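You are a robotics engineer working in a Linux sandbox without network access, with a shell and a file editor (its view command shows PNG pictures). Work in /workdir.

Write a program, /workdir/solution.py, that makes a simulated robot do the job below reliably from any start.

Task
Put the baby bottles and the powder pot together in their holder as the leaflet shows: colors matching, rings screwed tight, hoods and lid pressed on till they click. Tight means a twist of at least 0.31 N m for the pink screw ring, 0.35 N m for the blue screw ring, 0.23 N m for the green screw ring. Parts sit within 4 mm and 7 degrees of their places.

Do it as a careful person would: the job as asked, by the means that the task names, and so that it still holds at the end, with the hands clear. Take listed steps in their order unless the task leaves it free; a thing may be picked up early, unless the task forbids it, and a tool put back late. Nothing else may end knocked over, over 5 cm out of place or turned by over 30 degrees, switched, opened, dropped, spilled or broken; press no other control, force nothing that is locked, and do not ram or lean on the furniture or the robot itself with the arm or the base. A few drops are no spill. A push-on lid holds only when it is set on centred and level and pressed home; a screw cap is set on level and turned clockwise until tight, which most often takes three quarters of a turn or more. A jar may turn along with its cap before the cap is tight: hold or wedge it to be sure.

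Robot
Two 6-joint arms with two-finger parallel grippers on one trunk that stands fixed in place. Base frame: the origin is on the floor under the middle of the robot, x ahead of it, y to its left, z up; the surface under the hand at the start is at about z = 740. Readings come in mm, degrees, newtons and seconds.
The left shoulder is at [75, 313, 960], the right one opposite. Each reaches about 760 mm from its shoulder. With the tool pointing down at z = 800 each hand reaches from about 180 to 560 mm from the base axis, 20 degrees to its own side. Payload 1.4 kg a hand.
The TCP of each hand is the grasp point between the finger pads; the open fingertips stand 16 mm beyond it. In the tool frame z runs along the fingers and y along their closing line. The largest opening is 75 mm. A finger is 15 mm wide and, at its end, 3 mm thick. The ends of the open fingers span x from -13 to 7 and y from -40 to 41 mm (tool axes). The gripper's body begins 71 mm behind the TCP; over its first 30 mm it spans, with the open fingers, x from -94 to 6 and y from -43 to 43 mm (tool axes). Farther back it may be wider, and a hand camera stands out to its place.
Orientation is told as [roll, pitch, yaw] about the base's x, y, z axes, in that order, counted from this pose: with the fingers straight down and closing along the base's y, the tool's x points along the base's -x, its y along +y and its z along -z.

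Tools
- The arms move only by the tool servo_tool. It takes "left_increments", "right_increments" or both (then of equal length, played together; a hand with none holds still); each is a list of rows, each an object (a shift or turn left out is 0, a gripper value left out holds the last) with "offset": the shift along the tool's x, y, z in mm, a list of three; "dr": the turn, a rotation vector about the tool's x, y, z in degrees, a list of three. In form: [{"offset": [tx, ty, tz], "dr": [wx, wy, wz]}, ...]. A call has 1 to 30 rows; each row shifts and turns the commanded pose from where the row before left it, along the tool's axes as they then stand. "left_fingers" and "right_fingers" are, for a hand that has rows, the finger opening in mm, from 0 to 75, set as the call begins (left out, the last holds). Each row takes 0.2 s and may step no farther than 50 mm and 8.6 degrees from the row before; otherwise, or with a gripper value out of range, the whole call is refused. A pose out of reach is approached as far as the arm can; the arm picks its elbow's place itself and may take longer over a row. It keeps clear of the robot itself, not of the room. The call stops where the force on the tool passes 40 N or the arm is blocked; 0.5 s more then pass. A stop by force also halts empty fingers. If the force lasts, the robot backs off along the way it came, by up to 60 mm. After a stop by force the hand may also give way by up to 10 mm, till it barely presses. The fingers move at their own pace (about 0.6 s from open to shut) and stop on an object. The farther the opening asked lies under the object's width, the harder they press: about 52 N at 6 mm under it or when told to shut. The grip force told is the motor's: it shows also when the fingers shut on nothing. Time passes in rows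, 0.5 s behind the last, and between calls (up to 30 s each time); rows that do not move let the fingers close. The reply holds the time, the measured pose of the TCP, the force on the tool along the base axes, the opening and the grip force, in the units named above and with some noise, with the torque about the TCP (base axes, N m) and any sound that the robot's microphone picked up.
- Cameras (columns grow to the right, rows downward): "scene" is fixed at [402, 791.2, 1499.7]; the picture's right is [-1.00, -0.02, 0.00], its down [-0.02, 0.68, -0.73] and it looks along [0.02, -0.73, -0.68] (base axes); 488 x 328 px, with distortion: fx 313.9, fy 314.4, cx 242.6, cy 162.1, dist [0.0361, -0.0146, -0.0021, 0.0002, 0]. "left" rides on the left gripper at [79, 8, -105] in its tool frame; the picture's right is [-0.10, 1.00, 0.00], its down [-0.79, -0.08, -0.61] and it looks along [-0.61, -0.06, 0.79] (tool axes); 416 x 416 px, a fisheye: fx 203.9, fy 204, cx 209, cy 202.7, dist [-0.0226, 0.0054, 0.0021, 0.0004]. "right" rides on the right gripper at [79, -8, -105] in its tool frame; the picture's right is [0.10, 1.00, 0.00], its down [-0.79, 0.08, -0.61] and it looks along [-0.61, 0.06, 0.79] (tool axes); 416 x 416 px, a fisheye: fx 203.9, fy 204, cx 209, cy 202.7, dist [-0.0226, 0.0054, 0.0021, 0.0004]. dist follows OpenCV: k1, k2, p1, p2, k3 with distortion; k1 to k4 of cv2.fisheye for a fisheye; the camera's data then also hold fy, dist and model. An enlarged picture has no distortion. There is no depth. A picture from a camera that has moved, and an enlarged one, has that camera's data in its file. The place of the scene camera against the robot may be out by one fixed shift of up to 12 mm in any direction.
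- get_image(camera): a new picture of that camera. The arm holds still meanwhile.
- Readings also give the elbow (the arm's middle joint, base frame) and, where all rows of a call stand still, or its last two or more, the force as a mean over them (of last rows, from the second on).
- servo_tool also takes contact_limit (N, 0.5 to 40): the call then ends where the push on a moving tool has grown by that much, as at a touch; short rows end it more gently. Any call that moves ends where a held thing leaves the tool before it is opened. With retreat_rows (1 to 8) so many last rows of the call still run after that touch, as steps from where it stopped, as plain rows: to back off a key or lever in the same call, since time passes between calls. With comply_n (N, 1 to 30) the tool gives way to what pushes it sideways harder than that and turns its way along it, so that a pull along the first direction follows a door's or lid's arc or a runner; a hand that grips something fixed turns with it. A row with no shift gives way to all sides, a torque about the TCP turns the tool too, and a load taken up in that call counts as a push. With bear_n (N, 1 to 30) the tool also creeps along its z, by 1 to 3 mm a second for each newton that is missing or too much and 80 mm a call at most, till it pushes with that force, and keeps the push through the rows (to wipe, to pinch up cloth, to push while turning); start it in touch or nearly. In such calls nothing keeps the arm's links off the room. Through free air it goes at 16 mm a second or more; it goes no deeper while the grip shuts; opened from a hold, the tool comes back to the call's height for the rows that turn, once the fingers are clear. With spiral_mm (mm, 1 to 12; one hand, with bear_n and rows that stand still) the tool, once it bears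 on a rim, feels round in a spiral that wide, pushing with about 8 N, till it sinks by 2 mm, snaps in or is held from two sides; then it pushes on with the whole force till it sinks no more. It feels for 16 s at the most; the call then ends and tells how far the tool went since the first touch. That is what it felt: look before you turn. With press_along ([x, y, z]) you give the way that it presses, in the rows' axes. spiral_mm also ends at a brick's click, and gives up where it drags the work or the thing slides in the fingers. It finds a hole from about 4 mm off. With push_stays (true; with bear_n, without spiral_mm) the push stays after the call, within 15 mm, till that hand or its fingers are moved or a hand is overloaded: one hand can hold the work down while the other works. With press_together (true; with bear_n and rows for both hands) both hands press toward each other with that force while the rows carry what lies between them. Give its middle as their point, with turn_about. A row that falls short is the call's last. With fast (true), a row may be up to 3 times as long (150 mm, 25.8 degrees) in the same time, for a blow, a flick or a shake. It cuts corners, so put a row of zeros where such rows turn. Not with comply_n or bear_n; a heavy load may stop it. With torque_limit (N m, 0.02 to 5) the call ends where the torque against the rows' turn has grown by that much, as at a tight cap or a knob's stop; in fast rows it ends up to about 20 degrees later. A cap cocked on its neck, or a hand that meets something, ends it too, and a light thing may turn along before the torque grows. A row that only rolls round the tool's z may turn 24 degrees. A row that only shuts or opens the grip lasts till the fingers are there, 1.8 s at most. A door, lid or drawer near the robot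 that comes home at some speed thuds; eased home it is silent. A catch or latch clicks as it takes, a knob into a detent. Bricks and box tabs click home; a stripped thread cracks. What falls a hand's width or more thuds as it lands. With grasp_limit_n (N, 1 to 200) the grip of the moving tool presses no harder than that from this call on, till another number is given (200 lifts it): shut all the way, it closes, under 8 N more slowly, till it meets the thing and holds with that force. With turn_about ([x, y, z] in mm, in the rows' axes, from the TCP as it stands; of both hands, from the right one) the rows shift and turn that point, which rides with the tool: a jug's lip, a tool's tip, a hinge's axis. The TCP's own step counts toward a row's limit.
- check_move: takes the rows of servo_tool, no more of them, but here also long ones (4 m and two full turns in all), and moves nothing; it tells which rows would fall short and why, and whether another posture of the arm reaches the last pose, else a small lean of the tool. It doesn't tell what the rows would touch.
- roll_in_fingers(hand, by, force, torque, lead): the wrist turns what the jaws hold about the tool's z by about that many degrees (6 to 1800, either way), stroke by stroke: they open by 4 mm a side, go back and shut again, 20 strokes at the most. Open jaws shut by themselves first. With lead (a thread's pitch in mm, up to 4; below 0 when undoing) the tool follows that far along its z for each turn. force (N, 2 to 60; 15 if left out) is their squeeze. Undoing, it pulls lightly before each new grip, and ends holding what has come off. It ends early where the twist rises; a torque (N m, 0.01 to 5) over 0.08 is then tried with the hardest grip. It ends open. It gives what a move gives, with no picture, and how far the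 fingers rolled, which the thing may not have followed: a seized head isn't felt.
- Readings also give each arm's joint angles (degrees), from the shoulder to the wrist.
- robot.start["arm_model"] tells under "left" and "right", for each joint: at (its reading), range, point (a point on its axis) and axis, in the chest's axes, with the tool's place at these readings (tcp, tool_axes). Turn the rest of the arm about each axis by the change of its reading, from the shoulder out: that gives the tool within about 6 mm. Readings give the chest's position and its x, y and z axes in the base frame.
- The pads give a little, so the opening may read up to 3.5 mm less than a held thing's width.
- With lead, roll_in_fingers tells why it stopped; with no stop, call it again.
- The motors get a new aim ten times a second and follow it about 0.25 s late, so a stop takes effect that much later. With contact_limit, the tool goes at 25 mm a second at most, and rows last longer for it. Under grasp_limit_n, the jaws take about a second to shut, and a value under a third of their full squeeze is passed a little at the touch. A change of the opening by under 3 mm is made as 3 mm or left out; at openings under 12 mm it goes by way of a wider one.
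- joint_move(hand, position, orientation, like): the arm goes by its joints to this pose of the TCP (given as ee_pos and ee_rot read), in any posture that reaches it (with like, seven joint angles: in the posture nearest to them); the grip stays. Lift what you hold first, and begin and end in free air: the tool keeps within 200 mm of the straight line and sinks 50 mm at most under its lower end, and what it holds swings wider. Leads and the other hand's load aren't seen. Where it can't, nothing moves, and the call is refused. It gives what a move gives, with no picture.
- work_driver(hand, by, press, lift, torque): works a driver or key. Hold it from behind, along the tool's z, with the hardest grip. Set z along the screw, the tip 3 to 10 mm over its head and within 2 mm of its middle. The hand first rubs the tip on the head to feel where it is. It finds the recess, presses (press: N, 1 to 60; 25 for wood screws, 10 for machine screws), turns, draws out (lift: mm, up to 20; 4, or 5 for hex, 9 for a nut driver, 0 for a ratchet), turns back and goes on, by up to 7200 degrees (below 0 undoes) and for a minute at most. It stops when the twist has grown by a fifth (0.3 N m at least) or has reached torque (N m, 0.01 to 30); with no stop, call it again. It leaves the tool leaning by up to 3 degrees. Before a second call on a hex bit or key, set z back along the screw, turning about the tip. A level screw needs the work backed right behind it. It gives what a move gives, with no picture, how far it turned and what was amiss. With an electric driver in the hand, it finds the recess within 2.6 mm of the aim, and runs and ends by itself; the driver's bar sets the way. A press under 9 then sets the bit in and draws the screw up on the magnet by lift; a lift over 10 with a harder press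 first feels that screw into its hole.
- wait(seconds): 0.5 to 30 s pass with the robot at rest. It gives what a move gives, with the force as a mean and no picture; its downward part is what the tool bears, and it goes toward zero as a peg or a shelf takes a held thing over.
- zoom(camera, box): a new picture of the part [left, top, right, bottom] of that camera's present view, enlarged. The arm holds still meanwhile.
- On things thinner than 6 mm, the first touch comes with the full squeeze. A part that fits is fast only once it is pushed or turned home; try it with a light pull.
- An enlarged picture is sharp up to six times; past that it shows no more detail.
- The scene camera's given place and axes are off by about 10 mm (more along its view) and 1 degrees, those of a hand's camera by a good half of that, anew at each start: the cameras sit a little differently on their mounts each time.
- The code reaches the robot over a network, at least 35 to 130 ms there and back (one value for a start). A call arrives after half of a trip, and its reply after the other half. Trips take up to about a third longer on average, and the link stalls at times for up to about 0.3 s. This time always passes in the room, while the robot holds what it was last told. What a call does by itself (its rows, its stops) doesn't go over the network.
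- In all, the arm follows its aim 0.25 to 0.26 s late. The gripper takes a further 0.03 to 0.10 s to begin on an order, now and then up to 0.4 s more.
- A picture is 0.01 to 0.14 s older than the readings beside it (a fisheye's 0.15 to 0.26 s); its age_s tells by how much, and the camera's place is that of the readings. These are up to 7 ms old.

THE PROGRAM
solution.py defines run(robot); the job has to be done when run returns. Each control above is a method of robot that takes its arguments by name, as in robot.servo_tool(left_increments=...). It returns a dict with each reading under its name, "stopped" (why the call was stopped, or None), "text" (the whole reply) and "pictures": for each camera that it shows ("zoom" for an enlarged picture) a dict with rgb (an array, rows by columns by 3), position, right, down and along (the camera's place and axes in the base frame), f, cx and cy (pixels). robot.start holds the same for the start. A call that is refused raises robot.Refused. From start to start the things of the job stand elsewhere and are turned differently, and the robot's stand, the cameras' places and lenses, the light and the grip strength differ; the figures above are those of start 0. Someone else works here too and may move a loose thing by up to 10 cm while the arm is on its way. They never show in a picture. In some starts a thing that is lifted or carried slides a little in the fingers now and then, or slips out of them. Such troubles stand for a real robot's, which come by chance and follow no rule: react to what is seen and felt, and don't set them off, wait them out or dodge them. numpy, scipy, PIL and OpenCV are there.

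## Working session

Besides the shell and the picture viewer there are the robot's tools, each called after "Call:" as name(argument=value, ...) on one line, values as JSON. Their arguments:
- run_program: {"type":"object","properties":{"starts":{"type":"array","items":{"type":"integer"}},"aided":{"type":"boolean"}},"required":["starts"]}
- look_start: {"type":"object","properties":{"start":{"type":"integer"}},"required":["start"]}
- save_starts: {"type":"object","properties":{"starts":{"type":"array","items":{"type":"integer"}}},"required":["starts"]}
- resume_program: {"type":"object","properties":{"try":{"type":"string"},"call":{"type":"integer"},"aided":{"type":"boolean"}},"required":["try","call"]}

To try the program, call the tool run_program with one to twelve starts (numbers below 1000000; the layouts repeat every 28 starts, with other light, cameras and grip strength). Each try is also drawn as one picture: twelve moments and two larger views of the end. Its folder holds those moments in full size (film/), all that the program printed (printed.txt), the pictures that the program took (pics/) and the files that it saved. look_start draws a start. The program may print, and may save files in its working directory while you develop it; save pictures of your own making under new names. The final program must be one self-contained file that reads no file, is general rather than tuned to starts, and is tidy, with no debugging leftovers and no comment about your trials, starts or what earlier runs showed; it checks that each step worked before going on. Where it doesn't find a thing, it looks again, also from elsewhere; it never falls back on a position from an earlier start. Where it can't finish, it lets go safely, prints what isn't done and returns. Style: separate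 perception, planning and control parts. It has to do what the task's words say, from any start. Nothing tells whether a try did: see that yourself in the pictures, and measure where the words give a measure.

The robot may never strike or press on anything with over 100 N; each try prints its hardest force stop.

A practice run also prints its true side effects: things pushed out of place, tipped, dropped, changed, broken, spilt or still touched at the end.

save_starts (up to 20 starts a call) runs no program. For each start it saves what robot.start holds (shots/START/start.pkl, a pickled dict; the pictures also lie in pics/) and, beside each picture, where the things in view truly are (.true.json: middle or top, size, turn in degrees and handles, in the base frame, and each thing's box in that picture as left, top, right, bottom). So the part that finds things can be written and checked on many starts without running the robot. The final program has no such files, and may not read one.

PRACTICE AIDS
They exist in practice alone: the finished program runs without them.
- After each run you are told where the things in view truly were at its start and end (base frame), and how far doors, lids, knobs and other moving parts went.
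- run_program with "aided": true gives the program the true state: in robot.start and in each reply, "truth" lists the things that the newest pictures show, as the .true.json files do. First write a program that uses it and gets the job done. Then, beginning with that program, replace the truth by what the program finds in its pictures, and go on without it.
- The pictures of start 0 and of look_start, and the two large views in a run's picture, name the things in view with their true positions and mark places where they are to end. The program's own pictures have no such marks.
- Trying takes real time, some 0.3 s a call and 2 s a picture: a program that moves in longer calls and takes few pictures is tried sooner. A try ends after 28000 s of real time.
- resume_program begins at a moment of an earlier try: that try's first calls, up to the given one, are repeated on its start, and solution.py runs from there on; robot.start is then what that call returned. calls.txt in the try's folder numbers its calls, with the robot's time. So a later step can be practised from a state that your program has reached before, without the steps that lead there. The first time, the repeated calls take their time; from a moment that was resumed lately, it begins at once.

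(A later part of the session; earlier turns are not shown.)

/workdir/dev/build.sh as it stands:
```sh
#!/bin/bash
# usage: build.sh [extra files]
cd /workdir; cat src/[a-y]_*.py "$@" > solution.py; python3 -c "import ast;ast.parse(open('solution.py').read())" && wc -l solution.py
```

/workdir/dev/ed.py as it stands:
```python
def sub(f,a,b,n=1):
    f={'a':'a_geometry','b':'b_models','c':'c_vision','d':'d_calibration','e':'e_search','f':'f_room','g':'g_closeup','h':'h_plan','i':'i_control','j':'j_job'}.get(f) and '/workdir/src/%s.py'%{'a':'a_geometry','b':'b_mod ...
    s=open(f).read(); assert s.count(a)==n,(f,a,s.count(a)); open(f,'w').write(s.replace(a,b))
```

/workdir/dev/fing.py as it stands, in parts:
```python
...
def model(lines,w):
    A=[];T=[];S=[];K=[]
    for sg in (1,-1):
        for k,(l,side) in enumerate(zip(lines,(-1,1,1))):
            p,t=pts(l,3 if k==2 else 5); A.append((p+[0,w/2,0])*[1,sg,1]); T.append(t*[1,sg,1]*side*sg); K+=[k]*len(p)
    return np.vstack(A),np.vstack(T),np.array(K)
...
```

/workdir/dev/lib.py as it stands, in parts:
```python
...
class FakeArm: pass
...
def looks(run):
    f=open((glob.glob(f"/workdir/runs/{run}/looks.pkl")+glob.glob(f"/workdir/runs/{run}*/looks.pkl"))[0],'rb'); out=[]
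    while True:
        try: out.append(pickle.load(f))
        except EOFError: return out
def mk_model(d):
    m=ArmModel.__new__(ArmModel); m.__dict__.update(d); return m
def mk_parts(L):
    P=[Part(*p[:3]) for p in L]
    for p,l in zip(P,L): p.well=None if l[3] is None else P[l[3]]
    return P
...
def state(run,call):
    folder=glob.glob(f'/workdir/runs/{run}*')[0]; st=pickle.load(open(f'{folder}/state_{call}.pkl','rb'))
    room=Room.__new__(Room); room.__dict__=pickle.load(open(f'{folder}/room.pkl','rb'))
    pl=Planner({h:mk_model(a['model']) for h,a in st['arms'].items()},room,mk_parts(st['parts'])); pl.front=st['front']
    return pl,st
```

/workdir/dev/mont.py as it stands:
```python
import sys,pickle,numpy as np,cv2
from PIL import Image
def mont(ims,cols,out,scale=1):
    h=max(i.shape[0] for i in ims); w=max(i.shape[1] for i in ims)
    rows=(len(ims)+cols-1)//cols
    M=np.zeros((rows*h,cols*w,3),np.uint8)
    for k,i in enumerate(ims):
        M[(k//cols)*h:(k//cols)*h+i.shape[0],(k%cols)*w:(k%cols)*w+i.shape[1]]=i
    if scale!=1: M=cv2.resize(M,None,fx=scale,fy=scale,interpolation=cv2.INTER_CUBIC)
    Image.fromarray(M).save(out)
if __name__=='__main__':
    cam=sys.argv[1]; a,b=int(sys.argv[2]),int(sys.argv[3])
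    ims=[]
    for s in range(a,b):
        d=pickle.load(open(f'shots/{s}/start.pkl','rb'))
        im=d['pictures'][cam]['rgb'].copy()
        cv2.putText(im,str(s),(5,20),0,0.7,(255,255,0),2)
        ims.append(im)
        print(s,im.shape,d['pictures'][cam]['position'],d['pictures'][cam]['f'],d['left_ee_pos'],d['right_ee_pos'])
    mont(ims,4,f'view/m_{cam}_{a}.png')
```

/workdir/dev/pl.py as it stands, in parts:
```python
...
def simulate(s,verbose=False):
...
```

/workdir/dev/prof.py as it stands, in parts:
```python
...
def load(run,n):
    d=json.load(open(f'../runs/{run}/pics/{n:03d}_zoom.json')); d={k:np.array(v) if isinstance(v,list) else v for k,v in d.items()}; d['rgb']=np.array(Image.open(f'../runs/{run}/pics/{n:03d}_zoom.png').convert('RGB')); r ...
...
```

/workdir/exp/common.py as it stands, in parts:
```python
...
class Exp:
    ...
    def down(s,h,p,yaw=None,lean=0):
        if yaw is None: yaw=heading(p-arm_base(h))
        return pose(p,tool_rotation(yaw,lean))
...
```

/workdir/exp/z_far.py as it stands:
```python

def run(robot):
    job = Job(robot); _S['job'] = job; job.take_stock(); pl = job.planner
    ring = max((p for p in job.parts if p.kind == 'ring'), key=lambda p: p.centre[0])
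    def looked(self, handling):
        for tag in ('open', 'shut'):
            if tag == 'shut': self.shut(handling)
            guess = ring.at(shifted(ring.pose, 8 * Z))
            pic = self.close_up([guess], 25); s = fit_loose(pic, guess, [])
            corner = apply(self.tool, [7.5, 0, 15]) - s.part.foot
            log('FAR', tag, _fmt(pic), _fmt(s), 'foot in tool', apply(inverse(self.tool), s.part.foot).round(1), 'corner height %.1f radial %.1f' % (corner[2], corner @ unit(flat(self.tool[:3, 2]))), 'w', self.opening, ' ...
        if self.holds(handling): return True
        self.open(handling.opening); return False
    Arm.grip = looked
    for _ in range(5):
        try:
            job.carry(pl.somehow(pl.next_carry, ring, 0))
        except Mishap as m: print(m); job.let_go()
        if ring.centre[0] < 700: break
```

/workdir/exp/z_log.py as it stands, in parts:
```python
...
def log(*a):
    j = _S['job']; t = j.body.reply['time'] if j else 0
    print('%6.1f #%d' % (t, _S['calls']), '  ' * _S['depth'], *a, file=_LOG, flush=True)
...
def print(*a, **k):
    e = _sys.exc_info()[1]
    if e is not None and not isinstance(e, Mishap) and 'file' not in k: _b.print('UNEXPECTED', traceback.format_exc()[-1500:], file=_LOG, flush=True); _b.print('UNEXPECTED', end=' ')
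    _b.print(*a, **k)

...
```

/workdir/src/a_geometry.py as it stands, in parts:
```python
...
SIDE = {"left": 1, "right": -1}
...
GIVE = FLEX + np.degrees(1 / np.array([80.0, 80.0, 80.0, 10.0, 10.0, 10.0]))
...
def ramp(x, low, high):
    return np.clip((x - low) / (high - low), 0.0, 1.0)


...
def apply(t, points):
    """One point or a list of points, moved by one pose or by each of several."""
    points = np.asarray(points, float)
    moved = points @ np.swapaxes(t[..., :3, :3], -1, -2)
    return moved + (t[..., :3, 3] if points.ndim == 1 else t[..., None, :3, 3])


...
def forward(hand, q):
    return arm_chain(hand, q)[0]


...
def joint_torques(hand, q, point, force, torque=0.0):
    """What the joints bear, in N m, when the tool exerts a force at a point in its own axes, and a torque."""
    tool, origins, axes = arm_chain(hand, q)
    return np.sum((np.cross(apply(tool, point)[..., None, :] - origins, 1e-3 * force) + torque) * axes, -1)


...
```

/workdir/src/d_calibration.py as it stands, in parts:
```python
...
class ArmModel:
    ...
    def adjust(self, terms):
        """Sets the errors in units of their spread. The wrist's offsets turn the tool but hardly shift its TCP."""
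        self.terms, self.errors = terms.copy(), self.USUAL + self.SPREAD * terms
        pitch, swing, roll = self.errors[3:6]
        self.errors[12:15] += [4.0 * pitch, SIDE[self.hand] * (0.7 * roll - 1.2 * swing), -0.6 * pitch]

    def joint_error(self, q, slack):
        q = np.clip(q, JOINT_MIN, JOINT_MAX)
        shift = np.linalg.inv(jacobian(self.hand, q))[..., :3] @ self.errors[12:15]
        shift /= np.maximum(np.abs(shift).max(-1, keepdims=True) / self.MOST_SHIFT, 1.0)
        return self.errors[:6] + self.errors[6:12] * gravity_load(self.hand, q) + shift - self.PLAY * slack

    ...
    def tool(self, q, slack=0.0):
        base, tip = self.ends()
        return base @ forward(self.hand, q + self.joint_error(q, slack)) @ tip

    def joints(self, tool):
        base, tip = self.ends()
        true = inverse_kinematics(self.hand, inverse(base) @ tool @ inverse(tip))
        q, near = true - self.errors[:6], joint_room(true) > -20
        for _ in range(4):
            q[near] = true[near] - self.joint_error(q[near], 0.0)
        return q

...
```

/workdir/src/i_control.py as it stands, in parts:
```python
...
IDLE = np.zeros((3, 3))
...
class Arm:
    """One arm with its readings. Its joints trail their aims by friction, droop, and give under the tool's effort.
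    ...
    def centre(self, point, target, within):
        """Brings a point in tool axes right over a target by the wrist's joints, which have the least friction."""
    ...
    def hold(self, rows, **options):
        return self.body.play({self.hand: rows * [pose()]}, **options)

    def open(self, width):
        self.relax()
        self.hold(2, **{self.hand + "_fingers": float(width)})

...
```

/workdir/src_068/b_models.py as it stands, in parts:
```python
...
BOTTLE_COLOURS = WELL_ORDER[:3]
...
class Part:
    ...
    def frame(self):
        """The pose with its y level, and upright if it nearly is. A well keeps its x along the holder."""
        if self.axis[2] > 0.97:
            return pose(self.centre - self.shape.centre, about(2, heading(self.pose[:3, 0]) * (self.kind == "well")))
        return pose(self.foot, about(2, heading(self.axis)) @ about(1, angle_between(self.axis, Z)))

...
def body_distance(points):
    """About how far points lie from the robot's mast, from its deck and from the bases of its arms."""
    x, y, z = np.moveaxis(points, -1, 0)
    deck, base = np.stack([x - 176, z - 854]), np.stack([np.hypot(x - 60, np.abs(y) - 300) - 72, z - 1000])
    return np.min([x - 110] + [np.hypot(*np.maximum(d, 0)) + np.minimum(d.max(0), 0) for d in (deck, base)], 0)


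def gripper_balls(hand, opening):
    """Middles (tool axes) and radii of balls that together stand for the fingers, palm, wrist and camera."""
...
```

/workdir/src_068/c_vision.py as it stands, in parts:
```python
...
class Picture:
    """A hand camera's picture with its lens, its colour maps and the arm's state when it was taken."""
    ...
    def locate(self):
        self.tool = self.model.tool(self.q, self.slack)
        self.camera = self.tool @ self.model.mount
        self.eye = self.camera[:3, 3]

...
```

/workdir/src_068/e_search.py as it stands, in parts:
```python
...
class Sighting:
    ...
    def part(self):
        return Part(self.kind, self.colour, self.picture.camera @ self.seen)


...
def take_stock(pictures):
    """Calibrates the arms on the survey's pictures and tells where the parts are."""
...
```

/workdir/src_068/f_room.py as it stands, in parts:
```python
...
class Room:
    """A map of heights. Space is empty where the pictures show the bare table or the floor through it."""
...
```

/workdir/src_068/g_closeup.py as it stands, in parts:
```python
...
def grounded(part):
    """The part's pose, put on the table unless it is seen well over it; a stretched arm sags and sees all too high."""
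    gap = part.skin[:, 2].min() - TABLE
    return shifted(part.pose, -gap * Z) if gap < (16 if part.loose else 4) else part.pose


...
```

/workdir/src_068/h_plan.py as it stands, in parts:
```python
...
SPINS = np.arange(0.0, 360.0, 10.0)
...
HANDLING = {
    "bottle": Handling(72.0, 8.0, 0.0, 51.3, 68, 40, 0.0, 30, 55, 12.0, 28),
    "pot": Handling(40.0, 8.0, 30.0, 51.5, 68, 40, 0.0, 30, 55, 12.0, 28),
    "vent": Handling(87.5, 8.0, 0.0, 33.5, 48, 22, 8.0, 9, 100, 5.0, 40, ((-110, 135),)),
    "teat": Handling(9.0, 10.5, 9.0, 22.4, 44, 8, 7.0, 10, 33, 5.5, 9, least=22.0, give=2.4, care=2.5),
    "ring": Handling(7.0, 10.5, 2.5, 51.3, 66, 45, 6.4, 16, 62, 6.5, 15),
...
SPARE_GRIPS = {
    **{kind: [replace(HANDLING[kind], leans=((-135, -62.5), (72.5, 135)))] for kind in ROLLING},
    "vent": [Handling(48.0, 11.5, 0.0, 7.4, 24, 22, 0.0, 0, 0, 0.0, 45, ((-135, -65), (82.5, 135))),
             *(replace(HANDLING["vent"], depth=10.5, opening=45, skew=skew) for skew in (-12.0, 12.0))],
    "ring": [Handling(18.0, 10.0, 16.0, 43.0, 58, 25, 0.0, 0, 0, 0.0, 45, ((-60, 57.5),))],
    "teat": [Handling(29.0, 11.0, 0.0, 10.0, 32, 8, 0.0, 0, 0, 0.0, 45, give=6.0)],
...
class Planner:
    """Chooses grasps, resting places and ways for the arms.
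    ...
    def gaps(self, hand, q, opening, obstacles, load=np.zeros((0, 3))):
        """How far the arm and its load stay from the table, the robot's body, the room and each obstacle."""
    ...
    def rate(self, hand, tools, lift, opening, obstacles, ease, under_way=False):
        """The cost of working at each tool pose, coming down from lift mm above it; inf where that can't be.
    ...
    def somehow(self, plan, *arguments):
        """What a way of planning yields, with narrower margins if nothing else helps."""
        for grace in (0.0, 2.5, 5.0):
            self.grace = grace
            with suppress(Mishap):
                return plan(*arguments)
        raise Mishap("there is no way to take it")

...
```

```bash
cd /workdir; cat exp/z_lim.py; cat dev/ed.py; ls runs | tail -30; grep -n "lid" runs/068_start116/log.txt | head -40
```

```text
def run(robot):
    np.set_printoptions(precision=1, suppress=True, linewidth=200)
    body = Body(robot)
    body.move({h: [inverse_kinematics(h, parking_pose(h))] for h in SIDE})
    arm = body.arms['left']
    body.move({'left': [np.array([35, 15, 75, 80, 90, 0.]), np.array([50, 25, 65, 75, 90, -80.]), np.array([70.6, 45, 53.4, 73.6, 97.1, -82.9])]})
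    def show(r): print(r, arm.q, arm.aim if arm.command is not None else None, {k: v for k, v in body.reply.items() if not k.startswith(('left', 'right', 'chest', 'truth', 'pict', 'text'))}, [k for k in body.reply if k.startswith('left')][8:], [l for l in body.reply['text'].split('\n') if not l.startswith(('left_', 'right_', 'chest'))])
    for dx in (-10, -20, -20, -20, 20, 20):
        t = shifted(arm.command, dx * X)
        show(body.play({'left': steps_between(np.array([arm.command, t])) + 2 * [pose()]}))
    body.move({'left': [np.array([30, 30, 30, 100 - 15, 90, 0.])]})
    for dx in (10, 20, 20, -20):
        t = shifted(arm.command, dx * X)
        show(body.play({'left': steps_between(np.array([arm.command, t])) + 2 * [pose()]}))
def sub(f,a,b,n=1):
    f={'a':'a_geometry','b':'b_models','c':'c_vision','d':'d_calibration','e':'e_search','f':'f_room','g':'g_closeup','h':'h_plan','i':'i_control','j':'j_job'}.get(f) and '/workdir/src/%s.py'%{'a':'a_geometry','b':'b_models','c':'c_vision','d':'d_calibration','e':'e_search','f':'f_room','g':'g_closeup','h':'h_plan','i':'i_control','j':'j_job'}[f] or f
    s=open(f).read(); assert s.count(a)==n,(f,a,s.count(a)); open(f,'w').write(s.replace(a,b))
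064_start179
064_start207
064_start67
064_start95
065_start123
065_start151
065_start179
065_start207
065_start67
065_start95
066_start103
066_start105
066_start107
066_start108
066_start109
066_start111
066_start128
066_start235
067_start128
068_start115
068_start116
068_start117
068_start119
068_start124
068_start132
068_start156
068_start263
069_start4
070_start4
071_start4
719:1230.5 #707  take L Carry(left yellow lid@[571.3  60.2 746. ]/0 lean -7 -> seat [ 305. -139.  806.] lean -7 cost 2.2)
720:1236.8 #711    ~ judge pic186 Sight 0.97 yellow lid@[583.8  60.9 751.8]/0 d[12.5  0.6  5.8] [pot lid [570.0, 61.0, 746.0] yaw -73.0 tilt 0 z[740.0, 753.0]]
722:1243.1 #715    ~ judge pic187 Sight 0.94 yellow lid@[588.3  62.9 752.7]/0 d[4.5 2.  0.9] [pot lid [570.0, 61.0, 746.0] yaw -73.0 tilt 0 z[740.0, 753.0]]
728:1266.0 #725        ~ fit_tilted pic189 yellow lid@[ 260.6 -112.4  853.4]/2 d[-0.7 -0.6  0.4] score 0.82 [pot lid [260.0, -112.0, 850.0] yaw -82.0 tilt 2 z[843.0, 858.0]]
733:1268.0 #728      ~ fit_tilted pic191 yellow lid@[ 304.  -143.4  845. ]/1 d[0.1 0.  0.3] score 0.88 [pot lid [304.0, -144.0, 842.0] yaw -87.0 tilt 1 z[835.0, 849.0]]
735:1268.0 #728      GATE pic191 lid prior [304.4, -142.61, 798.68] d [-1.2  2.5  0.4]
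736:1270.4 #730      ~ fit_tilted pic192 yellow lid@[ 302.7 -141.2  818.6]/1 d[-0.1 -0.1 -0.1] score 0.91 [pot lid [302.0, -140.0, 815.0] yaw -87.0 tilt 1 z[809.0, 822.0]]
738:1270.4 #730      GATE pic192 lid prior [303.21, -140.08, 798.68] d [ 0.7 -1.3  1.6]
759:1335.2 #775  press_home yellow lid@[ 305.1 -139.   806. ]/0
760:1347.3 #779    ~ fit_parts pic214 ['lid'] Fit q0.04 s0.91 d[-1.  -3.  -1.7]
761:1347.3 #779    MISHAP the yellow lid is not where it was seen before
806:1443.2 #841    ~ review pic242 moved ['yellow lid [ 2. -9.  0.]']
853:1498.0 #878      ~ review pic251 moved ['yellow lid [-2. 13.  0.]']
```

```bash
cd /workdir/dev; cat > e7.py <<'EOF'
from ed import sub
sub('h','''TWIST = 50.0
''','''TWIST = 50.0
RING_PUSH = 18.0   # a ring binds unless it is pushed onto its bottle
''')
sub('j','''RING_PUSH = 18.0   # a ring binds unless it is pushed onto its bottle
''','')
sub('h','''    care: float = 1.0   # how much an awkward posture counts when it is set in its place
''','''    care: float = 1.0   # how much an awkward posture counts when it is set in its place
    push: float = 0.0   # how hard it may have to be pressed to go home
''')
sub('h','''7.5, 14, give=8.0),''','''7.5, 14, give=8.0, push=25.0),''')
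sub('h','''13, 40, 6.0, 14),''','''13, 40, 6.0, 14, push=25.0),''')
sub('h','''def paced(hand, route, speed):''','''def overreach(hand, q, opening, push):
    """How deep the commanded pose lies in the robot's own body, which it refuses, when the tool pushes down."""
    middles, radii = gripper_balls(hand, opening)
    commands = forward(hand, q + GIVE * joint_torques(hand, q, np.zeros(3), -push * Z))
    return (radii - body_distance(apply(commands, middles))).max(1)


def paced(hand, route, speed):''')
sub('h','''    def rate(self, hand, tools, lift, opening, obstacles, ease, under_way=False):''','''    def rate(self, hand, tools, lift, opening, obstacles, ease, push=0.0, under_way=False):''')
sub('h','''            crowded = (2 * ramp(gaps[1:], 16, 2) ** 2 + np.where(gaps[1:] < 2, price[:, None], 0)).sum(0)
''','''            crowded = (2 * ramp(gaps[1:], 16, 2) ** 2 + np.where(gaps[1:] < 2, price[:, None], 0)).sum(0)
            crowded += 12 * ramp(overreach(hand, q, opening, push), 0, 30) if push else 0
''')
sub('h','''        return {hand: handling.care * self.rate(hand, tools, handling.lift, handling.opening, obstacles, handling.ease)
                + blind for hand in SIDE}''','''        terms = handling.lift, handling.opening, obstacles, handling.ease, handling.push
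        return {hand: handling.care * self.rate(hand, tools, *terms) + blind for hand in SIDE}''')
sub('h','''opening, obstacles, 45, True)[0])''','''opening, obstacles, 45, under_way=True)[0])''')
sub('h','''        lift, ease = (handling.lift, handling.ease) if goal.well else (30.0, 45)
        costs = self.rate(hold.hand, tools, lift, handling.opening, obstacles, ease, True)''','''        lift, ease, push = (handling.lift, handling.ease, handling.push) if goal.well else (30.0, 45, 0.0)
        costs = self.rate(hold.hand, tools, lift, handling.opening, obstacles, ease, push, under_way=True)''')
sub('h','''self.rate(hand, tools, 30.0, 0.0, obstacles, 15) for''','''self.rate(hand, tools, 30.0, 0.0, obstacles, 15, HANDLING[part.kind].push) for''')
sub('h','''self.rate(hand, tools, 50.0, handling.opening, obstacles, 20))''','''self.rate(hand, tools, 50.0, handling.opening, obstacles, 20, RING_PUSH))''')
EOF
PYTHONPATH=. python3 e7.py
cat > q3.py <<'EOF'
from lib import *
import re
run=sys.argv[1]; call=int(sys.argv[2])
cs=sorted(int(re.findall(r'\d+',f)[-1]) for f in glob.glob(f'/workdir/runs/{run}/state_*.pkl')); c=max(x for x in cs if x<=call)
pl,st=state(run,c)
for col in BOTTLE_COLOURS:
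    if any(p.kind=='feeder' and p.colour==col for p in pl.parts): pl.stacks[col]=('feeder','hood')
for p in pl.parts:
    if p.loose and p.kind in ('lid','hood'):
        t0=time.time(); c=pl.somehow(pl.next_carry,p,0); q=pl.models[c.hand].joints(c.end)
        print(p.name,c.hand,'seat' if c.goal.well else 'rest',c.goal.centre.round(),'cost %.1f'%c.cost,q.round(),'over %.0f'%overreach(c.hand,q[None],66,25)[0],'%.1fs'%(time.time()-t0))
EOF
OMP_NUM_THREADS=1 python3 q3.py 068_start116 707
```

```text
pink hood left seat [304. 101. 893.] cost 0.1 [ 41.  19. 102.  55.  89.   2.] over -81 0.6s
yellow lid left seat [ 305. -139.  806.] cost 2.9 [ 61.  48.  71.  40.  77. -36.] over -18 0.5s
green hood left seat [305. -59. 893.] cost 0.3 [ 58.  42.  66.  63.  88. -10.] over -51 0.5s
blue hood left seat [305.  21. 893.] cost 0.2 [51. 29. 87. 58. 89.  2.] over -67 0.4s
```

```bash
cd /workdir/dev; export OMP_NUM_THREADS=1; (timeout 550 python3 pl.py q 11 12 4 16 0 1 2 3 5 6 7 8 9 10 > o1.txt 2>&1 &) ; timeout 550 python3 pl.py q 13 14 15 17 18 19 20 21 22 23 24 25 26 27 > o2.txt 2>&1; sleep 5; cut -c1-260 o1.txt o2.txt
```

```text
11 ok 24 carries 102s hL:bwell(25,25|6)>401,100 [l 180@5] [lift l feeder 2|0] [r 180@10] [lift l feeder 10|0] [l 180@5] [lift l feeder 5|0]
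12 ok 22 carries 72s hR:bwell(35,35|6)>366,-40 [r 180@5] [lift r feeder 7|0] [l 180@5] [lift l feeder 5|0] [r 180@5] [lift r feeder 2|0]
4 ok 20 carries 52s [r 180@10] [lift r feeder 7|0] [r 180@10] [lift r feeder 5|0] [r 160@14] [lift r feeder 12|0]
16 ok 24 carries 62s hR:gwell(12,12|5)>332,-40 [l 180@5] [lift l feeder 0|0] [l 180@0] [lift r feeder 2|0] [l 180@5] [lift l feeder 2|0]
0 ok 25 carries 81s hL:bwell(32,32|6)>355,100 [l 180@5] [lift l feeder 0|0] [l 180@0] [lift l feeder 2|0] [l 180@5] [lift l feeder 0|0]
1 ok 22 carries 66s hR:gwell(7,7|5)>427,-25 [l 180@5] [lift l feeder 0|0] [r 180@10] [lift r feeder 10|0] [l 180@5] [lift l feeder 2|0]
2 ok 22 carries 87s hR:gwell(7,7|5)>413,-50 [r 180@5] [lift r feeder 7|0] [l 180@5] [lift l feeder 5|0] [l 180@5] [lift l feeder 0|0]
13 ok 22 carries 52s hR:gwell(7,7|5)>346,-160 [r 180@5] [lift r feeder 0|0] [r 180@5] [lift r feeder 2|0] [r 180@5] [lift l feeder 0|0]
14 ok 20 carries 65s hR:gwell(5,5|5)>315,-20 [l 180@5] [lift l feeder 0|0] [l 180@5] [lift l feeder 0|0] [l 180@0] [lift l feeder 5|0]
15 ok 23 carries 70s hR:gwell(5,5|5)>360,40 [l 180@5] [lift l feeder 2|0] [r 180@5] [lift r feeder 2|0] [r 180@5] [lift r feeder 0|0]
17 ok 24 carries 86s hR:gwell(10,10|5)>443,-94 [r 180@5] [lift r feeder 5|0] [r 180@10] [lift r feeder 5|0] [r 180@5] [lift l feeder 5|0]
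18 ok 21 carries 77s hR:gwell(-2,-2|5)>419,-106 [r 180@5] [lift r feeder 0|0] [r 180@5] [lift r feeder 0|0] [r 180@0] [lift r feeder 2|0]
19 ok 24 carries 95s hR:gwell(-2,-2|5)>322,57 [r 180@5] [lift l feeder 0|0] [l 180@5] [lift r feeder 2|0] [l 180@5] [lift r feeder 2|0]
20 ok 18 carries 66s [r 180@5] [lift r feeder 0|0] [r 180@5] [lift r feeder 0|0] [r 180@0] [lift r feeder 2|0]
```

```bash
cd /workdir/dev; export OMP_NUM_THREADS=1; pkill -f pl.py; cat > pr2.py <<'EOF'
from pl import *
import cProfile,pstats
cProfile.run('simulate(4)','/tmp/prof')
pstats.Stats('/tmp/prof').sort_stats('cumtime').print_stats(28)
EOF
python3 pr2.py | cut -c1-150 | tail -36
```

```text
         5314085 function calls (5314076 primitive calls) in 52.410 seconds

   Ordered by: cumulative time
   List reduced from 363 to 28 due to restriction <28>

   ncalls  tottime  percall  cumtime  percall filename:lineno(function)
        1    0.000    0.000   52.411   52.411 {built-in method builtins.exec}
        1    0.000    0.000   52.411   52.411 <string>:1(<module>)
        1    0.001    0.001   52.410   52.410 /workdir/dev/pl.py:12(simulate)
       22    0.000    0.000   47.359    2.153 /workdir/src/h_plan.py:382(somehow)
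      458    0.125    0.000   47.306    0.103 /workdir/src/h_plan.py:211(rate)
       20    0.001    0.000   43.216    2.161 /workdir/src/h_plan.py:390(next_carry)
      199    0.052    0.000   42.045    0.211 /workdir/src/h_plan.py:232(picks)
        4    0.003    0.001   35.450    8.862 /workdir/src/h_plan.py:341(hop)
      721    5.490    0.008   34.719    0.048 /workdir/src/h_plan.py:195(gaps)
      981    0.513    0.001   14.024    0.014 /workdir/src/d_calibration.py:102(joints)
     4916    0.386    0.000   13.317    0.003 /workdir/src/d_calibration.py:88(joint_error)
    84162   11.037    0.000   11.037    0.000 {method 'reduce' of 'numpy.ufunc' objects}
    17732    0.063    0.000    9.320    0.001 /workdir/src/a_geometry.py:44(length)
    12128    7.172    0.001    7.888    0.001 /workdir/src/b_models.py:54(distance)
     4916    1.199    0.000    7.184    0.001 /workdir/src/a_geometry.py:206(gravity_load)
      458    0.020    0.000    6.931    0.015 /workdir/src/d_calibration.py:110(nearest)
    11842    2.349    0.000    5.392    0.000 /workdir/src/a_geometry.py:146(arm_chain)
       27    0.005    0.000    5.173    0.192 /workdir/src/h_plan.py:243(seats)
    31062    4.965    0.000    5.057    0.000 /workdir/src/a_geometry.py:115(apply)
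      723    0.603    0.001    3.931    0.005 /workdir/src/f_room.py:114(distance)
        1    0.000    0.000    3.528    3.528 /workdir/src/h_plan.py:401(rescue)
     4916    0.357    0.000    3.263    0.001 /workdir/src/a_geometry.py:193(jacobian)
       20    0.002    0.000    2.604    0.130 /workdir/dev/pl.py:14(do)
       40    0.015    0.000    2.497    0.062 /workdir/src/h_plan.py:461(route)
      744    1.964    0.003    2.475    0.003 /workdir/src/b_models.py:246(body_distance)
    75676    2.312    0.000    2.399    0.000 /workdir/src/a_geometry.py:73(about)
```

```bash
cd /workdir; cat >> exp/z_log.py <<'EOF'
_relax = Arm.relax
def _logged_relax(self):
    if self.curbed: log('CURBED', self.hand, self.q, 'effort' if self.effort is not IDLE else '')
    _relax(self)
Arm.relax = _logged_relax
EOF
dev/build.sh exp/z_log.py exp/zz.py exp/z_far.py; grep -h "FAR\|MISHAP\|DESC" runs/065_start*/log.txt | cut -c1-200 | head -40
```

```text
3104 solution.py
  89.0 #46    DESC [-0.6  2.6 -1. ] q3 26 droop [-0.   1.6 -2.1  0.7 -0.2 -0. ] calls 3 grace 0.0
  89.0 #48    FAR open pic25 Sight 0.87 blue ring@[ 793.7 -270.6  763.3]/0 foot in tool [22.4 -0.6 23. ] corner height 16.8 radial 0.9 w 58.1 q [ 1.3 86.  25.9  6.1 84.7  0.5] F [1.7, -0.5, 0.5]
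  92.1 #50    FAR shut pic26 Sight 0.89 blue ring@[ 793.3 -269.3  763.3]/0 foot in tool [24.4  0.8 22.4] corner height 18.3 radial 2.3 w 43.5 q [ 1.3 85.8 26.4  5.4 84.5  0.4] F [1.9, 0.0, 0.7]
  97.3 #49    DESC [-1.7 -2.  -2.2] q3 23 droop [-0.4  1.2 -1.7  1.7 -0.   0. ] calls 6 grace 0.0
 103.4 #53    FAR open pic25 Sight 0.80 blue ring@[ 795.6 -273.   763.3]/0 foot in tool [23.6  0.8 23.2] corner height 18.0 radial 1.3 w 57.4 q [ 1.2 87.  23.8  7.2 85.3  0.3] F [-0.9, 0.2, 0.3]
 106.2 #55    FAR shut pic26 Sight 0.78 blue ring@[ 795.1 -272.8  763.1]/0 foot in tool [23.5  0.7 22.7] corner height 17.7 radial 1.7 w 43.4 q [ 1.2 86.5 25.1  6.3 85.2  0.3] F [2.7, 1.1, 2.4]
  90.5 #47    DESC [1.  1.1 0.1] q3 20 droop [ 0.   0.1  0.5 -0.2 -0.1 -0.1] calls 4 grace 0.0
  96.6 #51    FAR open pic25 Sight 0.83 blue ring@[ 795.7 -273.6  763.6]/0 foot in tool [24.8  0.6 22. ] corner height 18.5 radial 2.8 w 57.9 q [ 1.4 86.6 24.8  6.2 84.8  0.2] F [0.2, -0.3, -0.4]
  99.2 #53    FAR shut pic26 Sight 0.84 blue ring@[ 795.  -274.2  763.5]/0 foot in tool [25.   0.  21.6] corner height 18.4 radial 3.3 w 43.3 q [ 1.4 86.2 25.5  5.8 84.8  0.2] F [-0.1, -0.2, -0.4]
  85.5 #46    DESC [-1.2  1.4  1.2] q3 25 droop [-0.1 -0.6  1.2 -1.  -0.1  0.1] calls 3 grace 0.0
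  85.5 #48    FAR open pic25 Sight 0.82 blue ring@[ 795.8 -272.2  763.7]/0 foot in tool [22.6 -1.8 23.1] corner height 17.1 radial 0.9 w 58.4 q [ 1.4 86.3 25.4  6.4 85.1  0.9] F [0.0, 1.0, -0.3]
  88.3 #50    FAR shut pic26 Sight 0.82 blue ring@[ 795.6 -270.1  763.6]/0 foot in tool [22.5  0.6 23.2] corner height 17.1 radial 0.7 w 43.5 q [ 1.4 86.3 25.5  6.3 85.1  0.9] F [0.5, 0.0, 0.2]
  87.0 #46    DESC [ 0.5  0.3 -1.2] q3 25 droop [-0.2  0.3 -0.2  0.1  0.  -0. ] calls 3 grace 0.0
  87.0 #48    FAR open pic25 Sight 0.82 blue ring@[ 795.1 -271.5  763.1]/0 foot in tool [21.1 -1.4 24.1] corner height 16.4 radial -0.6 w 58.5 q [ 1.4 86.5 24.7  7.4 85.3  0.3] F [-0.2, 0.5, -0.8]
  90.0 #50    FAR shut pic26 Sight 0.89 blue ring@[ 797.1 -270.6  774.5]/0 foot in tool [22.1  0.5 23.3] corner height 16.8 radial 0.4 w 43.7 q [ 1.3 86.2 23.3  8.3 85.4  0.3] F [-2.5, 0.3, -0.2]
  85.2 #46    DESC [-0.6 -0.3 -1.2] q3 29 droop [-0. -0. -0. -0.  0. -0.] calls 3 grace 0.0
  85.2 #48    FAR open pic25 Sight 0.83 blue ring@[ 794.2 -270.4  762.6]/0 foot in tool [19.7 -0.4 24.4] corner height 15.3 radial -1.5 w 58.2 q [ 1.6 84.4 29.3  5.  85.1  0.7] F [1.9, -0.7, 0.6]
  88.0 #50    FAR shut pic26 Sight 0.85 blue ring@[ 793.5 -269.4  762.9]/0 foot in tool [20.   0.7 24. ] corner height 15.4 radial -1.0 w 43.7 q [ 1.6 84.2 29.6  4.8 85.   0.7] F [-1.5, -0.7, 0.0]
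```

Call:
run_program(starts=[67,95,123,151,179,207], aided=true)

```text
start 67: the program ran to its end; ended at 43 s after 39 calls; force stops 0; side effects: none; picture: runs/072_start67/film.png
truly, at the start (base frame, mm): bottle holder middle [566.0, 30.0, 757.0], turned -91.0 degrees; pink baby bottle middle [720.0, 413.0, 796.0], turned 9.0 degrees; vent tube middle [671.0, -362.0, 752.0], turned -117.0 degrees; rubber teat middle [424.0, -233.0, 758.0], turned -31.0 degrees; blue baby bottle middle [441.0, 161.0, 796.0], turned -152.0 degrees; vent tube middle [411.0, -403.0, 752.0], turned 109.0 degrees; rubber teat middle [414.0, -171.0, 758.0], turned 66.0 degrees; green baby bottle middle [672.0, 246.0, 796.0], turned 60.0 degrees; vent tube middle [471.0, -59.0, 752.0], turned 17.0 degrees; rubber teat middle [494.0, -405.0, 758.0], turned 123.0 degrees; milk powder pot middle [731.0, 114.0, 770.0], turned -175.0 degrees; pink screw ring middle [391.0, 64.0, 751.0], turned 150.0 degrees; pink bottle hood middle [443.0, 386.0, 762.0], turned 2.0 degrees; blue screw ring middle [781.0, -265.0, 751.0], turned 176.0 degrees; blue bottle hood middle [542.0, 300.0, 762.0], turned -42.0 degrees; green screw ring middle [517.0, -206.0, 751.0], turned 48.0 degrees
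truly, at the end (base frame, mm): bottle holder middle [566.0, 30.0, 757.0], turned -91.0 degrees; pink baby bottle middle [720.0, 413.0, 796.0], turned 9.0 degrees; vent tube middle [671.0, -362.0, 752.0], turned -117.0 degrees; rubber teat middle [424.0, -233.0, 758.0], turned -31.0 degrees; blue baby bottle middle [441.0, 161.0, 796.0], turned -152.0 degrees; vent tube middle [411.0, -403.0, 752.0], turned 109.0 degrees; rubber teat middle [414.0, -171.0, 758.0], turned 66.0 degrees; green baby bottle middle [672.0, 246.0, 796.0], turned 60.0 degrees; vent tube middle [471.0, -59.0, 752.0], turned 17.0 degrees; rubber teat middle [494.0, -405.0, 758.0], turned 123.0 degrees; milk powder pot middle [731.0, 114.0, 770.0], turned -175.0 degrees; pink screw ring middle [391.0, 64.0, 751.0], turned 150.0 degrees; pink bottle hood middle [443.0, 386.0, 762.0], turned 2.0 degrees; blue screw ring middle [781.0, -265.0, 751.0], turned 176.0 degrees; blue bottle hood middle [542.0, 300.0, 762.0], turned -42.0 degrees; green screw ring middle [517.0, -206.0, 751.0], turned 48.0 degrees
there is no way to take it
there is no way to take it
there is no way to take it
there is no way to take it
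there is no way to take it

start 95: the program ran to its end; ended at 43 s after 39 calls; force stops 0; side effects: none; picture: runs/072_start95/film.png
truly, at the start (base frame, mm): bottle holder middle [566.0, 30.0, 757.0], turned -91.0 degrees; pink baby bottle middle [720.0, 413.0, 796.0], turned 9.0 degrees; vent tube middle [671.0, -362.0, 752.0], turned -117.0 degrees; rubber teat middle [424.0, -233.0, 758.0], turned -31.0 degrees; blue baby bottle middle [441.0, 161.0, 796.0], turned -152.0 degrees; vent tube middle [411.0, -403.0, 752.0], turned 109.0 degrees; rubber teat middle [414.0, -171.0, 758.0], turned 66.0 degrees; green baby bottle middle [672.0, 246.0, 796.0], turned 60.0 degrees; vent tube middle [471.0, -59.0, 752.0], turned 17.0 degrees; rubber teat middle [494.0, -405.0, 758.0], turned 123.0 degrees; milk powder pot middle [731.0, 114.0, 770.0], turned -175.0 degrees; pink screw ring middle [391.0, 64.0, 751.0], turned 150.0 degrees; pink bottle hood middle [443.0, 386.0, 762.0], turned 2.0 degrees; blue screw ring middle [781.0, -265.0, 751.0], turned 176.0 degrees; blue bottle hood middle [542.0, 300.0, 762.0], turned -42.0 degrees; green screw ring middle [517.0, -206.0, 751.0], turned 48.0 degrees
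truly, at the end (base frame, mm): bottle holder middle [566.0, 30.0, 757.0], turned -91.0 degrees; pink baby bottle middle [720.0, 413.0, 796.0], turned 9.0 degrees; vent tube middle [671.0, -362.0, 752.0], turned -117.0 degrees; rubber teat middle [424.0, -233.0, 758.0], turned -31.0 degrees; blue baby bottle middle [441.0, 161.0, 796.0], turned -152.0 degrees; vent tube middle [411.0, -403.0, 752.0], turned 109.0 degrees; rubber teat middle [414.0, -171.0, 758.0], turned 66.0 degrees; green baby bottle middle [672.0, 246.0, 796.0], turned 60.0 degrees; vent tube middle [471.0, -59.0, 752.0], turned 17.0 degrees; rubber teat middle [494.0, -405.0, 758.0], turned 123.0 degrees; milk powder pot middle [731.0, 114.0, 770.0], turned -175.0 degrees; pink screw ring middle [391.0, 64.0, 751.0], turned 150.0 degrees; pink bottle hood middle [443.0, 386.0, 762.0], turned 2.0 degrees; blue screw ring middle [781.0, -265.0, 751.0], turned 176.0 degrees; blue bottle hood middle [542.0, 300.0, 762.0], turned -42.0 degrees; green screw ring middle [517.0, -206.0, 751.0], turned 48.0 degrees
there is no way to take it
there is no way to take it
there is no way to take it
there is no way to take it
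there is no way to take it

start 123: the program ran to its end; ended at 43 s after 39 calls; force stops 0; side effects: none; picture: runs/072_start123/film.png
truly, at the start (base frame, mm): bottle holder middle [566.0, 30.0, 757.0], turned -91.0 degrees; pink baby bottle middle [720.0, 413.0, 796.0], turned 9.0 degrees; vent tube middle [671.0, -362.0, 752.0], turned -117.0 degrees; rubber teat middle [424.0, -233.0, 758.0], turned -31.0 degrees; blue baby bottle middle [441.0, 161.0, 796.0], turned -152.0 degrees; vent tube middle [411.0, -403.0, 752.0], turned 109.0 degrees; rubber teat middle [414.0, -171.0, 758.0], turned 66.0 degrees; green baby bottle middle [672.0, 246.0, 796.0], turned 60.0 degrees; vent tube middle [471.0, -59.0, 752.0], turned 17.0 degrees; rubber teat middle [494.0, -405.0, 758.0], turned 123.0 degrees; milk powder pot middle [731.0, 114.0, 770.0], turned -175.0 degrees; pink screw ring middle [391.0, 64.0, 751.0], turned 150.0 degrees; pink bottle hood middle [443.0, 386.0, 762.0], turned 2.0 degrees; blue screw ring middle [781.0, -265.0, 751.0], turned 176.0 degrees; blue bottle hood middle [542.0, 300.0, 762.0], turned -42.0 degrees; green screw ring middle [517.0, -206.0, 751.0], turned 48.0 degrees
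truly, at the end (base frame, mm): bottle holder middle [566.0, 30.0, 757.0], turned -91.0 degrees; pink baby bottle middle [720.0, 413.0, 796.0], turned 9.0 degrees; vent tube middle [671.0, -362.0, 752.0], turned -117.0 degrees; rubber teat middle [424.0, -233.0, 758.0], turned -31.0 degrees; blue baby bottle middle [441.0, 161.0, 796.0], turned -152.0 degrees; vent tube middle [411.0, -403.0, 752.0], turned 109.0 degrees; rubber teat middle [414.0, -171.0, 758.0], turned 66.0 degrees; green baby bottle middle [672.0, 246.0, 796.0], turned 60.0 degrees; vent tube middle [471.0, -59.0, 752.0], turned 17.0 degrees; rubber teat middle [494.0, -405.0, 758.0], turned 123.0 degrees; milk powder pot middle [731.0, 114.0, 770.0], turned -175.0 degrees; pink screw ring middle [391.0, 64.0, 751.0], turned 150.0 degrees; pink bottle hood middle [443.0, 386.0, 762.0], turned 2.0 degrees; blue screw ring middle [781.0, -265.0, 751.0], turned 176.0 degrees; blue bottle hood middle [542.0, 300.0, 762.0], turned -42.0 degrees; green screw ring middle [517.0, -206.0, 751.0], turned 48.0 degrees
there is no way to take it
there is no way to take it
there is no way to take it
there is no way to take it
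there is no way to take it

start 151: the program ran to its end; ended at 43 s after 39 calls; force stops 0; side effects: none; picture: runs/072_start151/film.png
truly, at the start (base frame, mm): bottle holder middle [566.0, 30.0, 757.0], turned -91.0 degrees; pink baby bottle middle [720.0, 413.0, 796.0], turned 9.0 degrees; vent tube middle [671.0, -362.0, 752.0], turned -117.0 degrees; rubber teat middle [424.0, -233.0, 758.0], turned -31.0 degrees; blue baby bottle middle [441.0, 161.0, 796.0], turned -152.0 degrees; vent tube middle [411.0, -403.0, 752.0], turned 109.0 degrees; rubber teat middle [414.0, -171.0, 758.0], turned 66.0 degrees; green baby bottle middle [672.0, 246.0, 796.0], turned 60.0 degrees; vent tube middle [471.0, -59.0, 752.0], turned 17.0 degrees; rubber teat middle [494.0, -405.0, 758.0], turned 123.0 degrees; milk powder pot middle [731.0, 114.0, 770.0], turned -175.0 degrees; pink screw ring middle [391.0, 64.0, 751.0], turned 150.0 degrees; pink bottle hood middle [443.0, 386.0, 762.0], turned 2.0 degrees; blue screw ring middle [781.0, -265.0, 751.0], turned 176.0 degrees; blue bottle hood middle [542.0, 300.0, 762.0], turned -42.0 degrees; green screw ring middle [517.0, -206.0, 751.0], turned 48.0 degrees
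truly, at the end (base frame, mm): bottle holder middle [566.0, 30.0, 757.0], turned -91.0 degrees; pink baby bottle middle [720.0, 413.0, 796.0], turned 9.0 degrees; vent tube middle [671.0, -362.0, 752.0], turned -117.0 degrees; rubber teat middle [424.0, -233.0, 758.0], turned -31.0 degrees; blue baby bottle middle [441.0, 161.0, 796.0], turned -152.0 degrees; vent tube middle [411.0, -403.0, 752.0], turned 109.0 degrees; rubber teat middle [414.0, -171.0, 758.0], turned 66.0 degrees; green baby bottle middle [672.0, 246.0, 796.0], turned 60.0 degrees; vent tube middle [471.0, -59.0, 752.0], turned 17.0 degrees; rubber teat middle [494.0, -405.0, 758.0], turned 123.0 degrees; milk powder pot middle [731.0, 114.0, 770.0], turned -175.0 degrees; pink screw ring middle [391.0, 64.0, 751.0], turned 150.0 degrees; pink bottle hood middle [443.0, 386.0, 762.0], turned 2.0 degrees; blue screw ring middle [781.0, -265.0, 751.0], turned 176.0 degrees; blue bottle hood middle [542.0, 300.0, 762.0], turned -42.0 degrees; green screw ring middle [517.0, -206.0, 751.0], turned 48.0 degrees
there is no way to take it
there is no way to take it
there is no way to take it
there is no way to take it
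there is no way to take it

start 179: the program ran to its end; ended at 42 s after 39 calls; force stops 0; side effects: none; picture: runs/072_start179/film.png
truly, at the start (base frame, mm): bottle holder middle [566.0, 30.0, 757.0], turned -91.0 degrees; pink baby bottle middle [720.0, 413.0, 796.0], turned 9.0 degrees; vent tube middle [671.0, -362.0, 752.0], turned -117.0 degrees; rubber teat middle [424.0, -233.0, 758.0], turned -31.0 degrees; blue baby bottle middle [441.0, 161.0, 796.0], turned -152.0 degrees; vent tube middle [411.0, -403.0, 752.0], turned 109.0 degrees; rubber teat middle [414.0, -171.0, 758.0], turned 66.0 degrees; green baby bottle middle [672.0, 246.0, 796.0], turned 60.0 degrees; vent tube middle [471.0, -59.0, 752.0], turned 17.0 degrees; rubber teat middle [494.0, -405.0, 758.0], turned 123.0 degrees; milk powder pot middle [731.0, 114.0, 770.0], turned -175.0 degrees; pink screw ring middle [391.0, 64.0, 751.0], turned 150.0 degrees; pink bottle hood middle [443.0, 386.0, 762.0], turned 2.0 degrees; blue screw ring middle [781.0, -265.0, 751.0], turned 176.0 degrees; blue bottle hood middle [542.0, 300.0, 762.0], turned -42.0 degrees; green screw ring middle [517.0, -206.0, 751.0], turned 48.0 degrees
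truly, at the end (base frame, mm): bottle holder middle [566.0, 30.0, 757.0], turned -91.0 degrees; pink baby bottle middle [720.0, 413.0, 796.0], turned 9.0 degrees; vent tube middle [671.0, -362.0, 752.0], turned -117.0 degrees; rubber teat middle [424.0, -233.0, 758.0], turned -31.0 degrees; blue baby bottle middle [441.0, 161.0, 796.0], turned -152.0 degrees; vent tube middle [411.0, -403.0, 752.0], turned 109.0 degrees; rubber teat middle [414.0, -171.0, 758.0], turned 66.0 degrees; green baby bottle middle [672.0, 246.0, 796.0], turned 60.0 degrees; vent tube middle [471.0, -59.0, 752.0], turned 17.0 degrees; rubber teat middle [494.0, -405.0, 758.0], turned 123.0 degrees; milk powder pot middle [731.0, 114.0, 770.0], turned -175.0 degrees; pink screw ring middle [391.0, 64.0, 751.0], turned 150.0 degrees; pink bottle hood middle [443.0, 386.0, 762.0], turned 2.0 degrees; blue screw ring middle [781.0, -265.0, 751.0], turned 176.0 degrees; blue bottle hood middle [542.0, 300.0, 762.0], turned -42.0 degrees; green screw ring middle [517.0, -206.0, 751.0], turned 48.0 degrees
there is no way to take it
there is no way to take it
there is no way to take it
there is no way to take it
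there is no way to take it

start 207: the program ran to its end; ended at 44 s after 39 calls; force stops 0; side effects: none; picture: runs/072_start207/film.png
truly, at the start (base frame, mm): bottle holder middle [566.0, 30.0, 757.0], turned -91.0 degrees; pink baby bottle middle [720.0, 413.0, 796.0], turned 9.0 degrees; vent tube middle [671.0, -362.0, 752.0], turned -117.0 degrees; rubber teat middle [424.0, -233.0, 758.0], turned -31.0 degrees; blue baby bottle middle [441.0, 161.0, 796.0], turned -152.0 degrees; vent tube middle [412.0, -403.0, 752.0], turned 109.0 degrees; rubber teat middle [414.0, -171.0, 758.0], turned 66.0 degrees; green baby bottle middle [672.0, 247.0, 796.0], turned 60.0 degrees; vent tube middle [471.0, -59.0, 752.0], turned 17.0 degrees; rubber teat middle [494.0, -405.0, 758.0], turned 123.0 degrees; milk powder pot middle [731.0, 114.0, 770.0], turned -175.0 degrees; pink screw ring middle [391.0, 64.0, 751.0], turned 150.0 degrees; pink bottle hood middle [443.0, 386.0, 762.0], turned 2.0 degrees; blue screw ring middle [781.0, -264.0, 751.0], turned 176.0 degrees; blue bottle hood middle [541.0, 301.0, 762.0], turned -42.0 degrees; green screw ring middle [517.0, -206.0, 751.0], turned 48.0 degrees
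truly, at the end (base frame, mm): bottle holder middle [566.0, 30.0, 757.0], turned -91.0 degrees; pink baby bottle middle [720.0, 413.0, 796.0], turned 9.0 degrees; vent tube middle [671.0, -362.0, 752.0], turned -117.0 degrees; rubber teat middle [424.0, -233.0, 758.0], turned -31.0 degrees; blue baby bottle middle [441.0, 161.0, 796.0], turned -152.0 degrees; vent tube middle [412.0, -403.0, 752.0], turned 109.0 degrees; rubber teat middle [414.0, -171.0, 758.0], turned 66.0 degrees; green baby bottle middle [672.0, 247.0, 796.0], turned 60.0 degrees; vent tube middle [471.0, -59.0, 752.0], turned 17.0 degrees; rubber teat middle [494.0, -405.0, 758.0], turned 123.0 degrees; milk powder pot middle [731.0, 114.0, 770.0], turned -175.0 degrees; pink screw ring middle [391.0, 64.0, 751.0], turned 150.0 degrees; pink bottle hood middle [443.0, 386.0, 762.0], turned 2.0 degrees; blue screw ring middle [781.0, -264.0, 751.0], turned 176.0 degrees; blue bottle hood middle [541.0, 301.0, 762.0], turned -42.0 degrees; green screw ring middle [517.0, -206.0, 751.0], turned 48.0 degrees
there is no way to take it
there is no way to take it
there is no way to take it
there is no way to take it
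there is no way to take it
```

```bash
cd /workdir/dev; export OMP_NUM_THREADS=1; cat > q4.py <<'EOF'
from lib import *
np.set_printoptions(precision=1, suppress=True, linewidth=220)
out={}
for run in sys.argv[1:]:
    s=int(run.split('start')[1]); L=looks(run); t0=time.time()
    old={x['hand']:x['model'] for x in L}; arms={}; pics=[]
    for h in SIDE:
        a=FakeArm(); a.model=mk_model(old[h]); arms[h]=a
    for x in L:
        if x['parts']: break
        a=arms[x['hand']]; a.q,a.slack,a.opening=x['q'],x['slack'],x['w']; d=dict(x['data']); d['rgb']=cv2.imdecode(d['rgb'],1); pics.append(Picture(d,a))
    for a in arms.values(): a.model.adjust(0*a.model.terms)
    for p in pics: p.locate()
    parts=take_stock(pics)
    for p in parts: p.pose=grounded(p)
    room=Room(pics,parts)
    pickle.dump(({h:a.model.__dict__ for h,a in arms.items()},[(p.kind,p.colour,p.pose,None) for p in parts],room.__dict__),open(f'/workdir/dev/far_{run}.pkl','wb'))
    print(run,time.time()-t0,flush=True)
EOF
(python3 q4.py 072_start67 072_start95 072_start123 > o1.txt 2>&1 &); python3 q4.py 072_start151 072_start179 072_start207; sleep 10; cat o1.txt
cat > q5.py <<'EOF'
from lib import *
np.set_printoptions(precision=1, suppress=True, linewidth=220)
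def far(run):
    M,P,R=pickle.load(open(f'/workdir/dev/far_{run}.pkl','rb')); room=Room.__new__(Room); room.__dict__=R
    return Planner({h:mk_model(m) for h,m in M.items()},room,mk_parts(P))
if __name__=='__main__':
  for s in (67,95,123,151,179,207):
    pl=far(f'072_start{s}'); ring=max((p for p in pl.parts if p.kind=='ring'),key=lambda p:p.centre[0]); m=pl.models['right']
    q=np.array([1.3,86,25,6,85,0.5]); T=m.tool(q)
    print(s,'ring',ring.foot,'tool at old q',T[:3,3],'lean %.1f'%np.degrees(np.arcsin(-T[2,0])),'err',m.joint_error(q,0),'shift',m.errors[12:15],m.errors[:6])
    H=SPARE_GRIPS['ring'][0]; tools=ring.frame@H.grasps; Q=m.joints(tools); k=np.nan_to_num(Q[...,2],nan=-1); i=np.unravel_index(k.argmax(),k.shape)
    print('    best',H.lean[i[0]],SPINS[i[1]],Q[i],tools[i][:3,3])
EOF
python3 q5.py
```

```text
072_start151 53.062049865722656
072_start179 53.655020236968994
072_start207 51.29306650161743
072_start67 53.11229419708252
072_start95 49.69887399673462
072_start123 50.5941047668457
67 ring [ 783.3 -262.2  740. ] tool at old q [ 778.5 -272.9  791.1] lean 59.9 err [-0.5  4.9 -8.6  8.4 -2.5 -5.3] shift [16.2  0.3 -5.4] [-0.5  0.1  0.   3.7 -2.5 -5.3]
    best -60.0 180.0 [   4.5   82.8   57.3  -23.2   95.6 -172.4] [ 774.7 -262.2  770.4]
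95 ring [ 782.8 -263.5  740. ] tool at old q [ 778.6 -273.6  790.5] lean 59.7 err [-0.6  5.  -8.4  8.3 -2.4 -5.4] shift [15.8  0.7 -4.8] [-0.6  0.1  0.2  3.6 -2.4 -5.4]
    best -60.0 180.0 [   4.5   82.6   57.7  -23.2   95.3 -172.3] [ 774.1 -263.5  770.4]
123 ring [ 782.6 -262.   740. ] tool at old q [ 778.6 -273.   791.1] lean 60.0 err [-0.5  4.8 -8.4  8.3 -2.6 -5.5] shift [15.8 -0.1 -5.3] [-0.5  0.   0.2  3.6 -2.6 -5.5]
    best -60.0 180.0 [   4.5   82.7   57.7  -23.6   95.6 -172.1] [ 774.  -262.   770.4]
151 ring [ 782.9 -261.7  740. ] tool at old q [ 778.9 -273.8  790.1] lean 60.0 err [-0.6  4.9 -8.3  8.1 -2.6 -5.4] shift [14.6  0.8 -4. ] [-0.6  0.2  0.3  3.4 -2.6 -5.4]
    best -60.0 180.0 [   4.7   82.5   57.5  -23.2   95.7 -172.2] [ 774.2 -261.7  770.4]
179 ring [ 781.5 -262.5  740. ] tool at old q [ 778.4 -273.7  788.4] lean 59.7 err [-0.6  5.  -8.2  8.  -2.5 -5.3] shift [14.8  0.4 -5. ] [-0.6  0.1  0.4  3.3 -2.5 -5.3]
    best -60.0 180.0 [   4.6   82.2   58.1  -23.2   95.7 -172.5] [ 772.9 -262.5  770.4]
207 ring [ 783.6 -263.3  740. ] tool at old q [ 778.4 -275.   790.6] lean 59.9 err [-0.7  4.9 -8.6  8.4 -2.5 -5.4] shift [16.2  0.7 -5.6] [-0.7  0.1  0.   3.7 -2.6 -5.4]
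    best -60.0 180.0 [   4.6   82.8   57.3  -23.2   95.5 -172.2] [ 774.9 -263.3  770.4]
```

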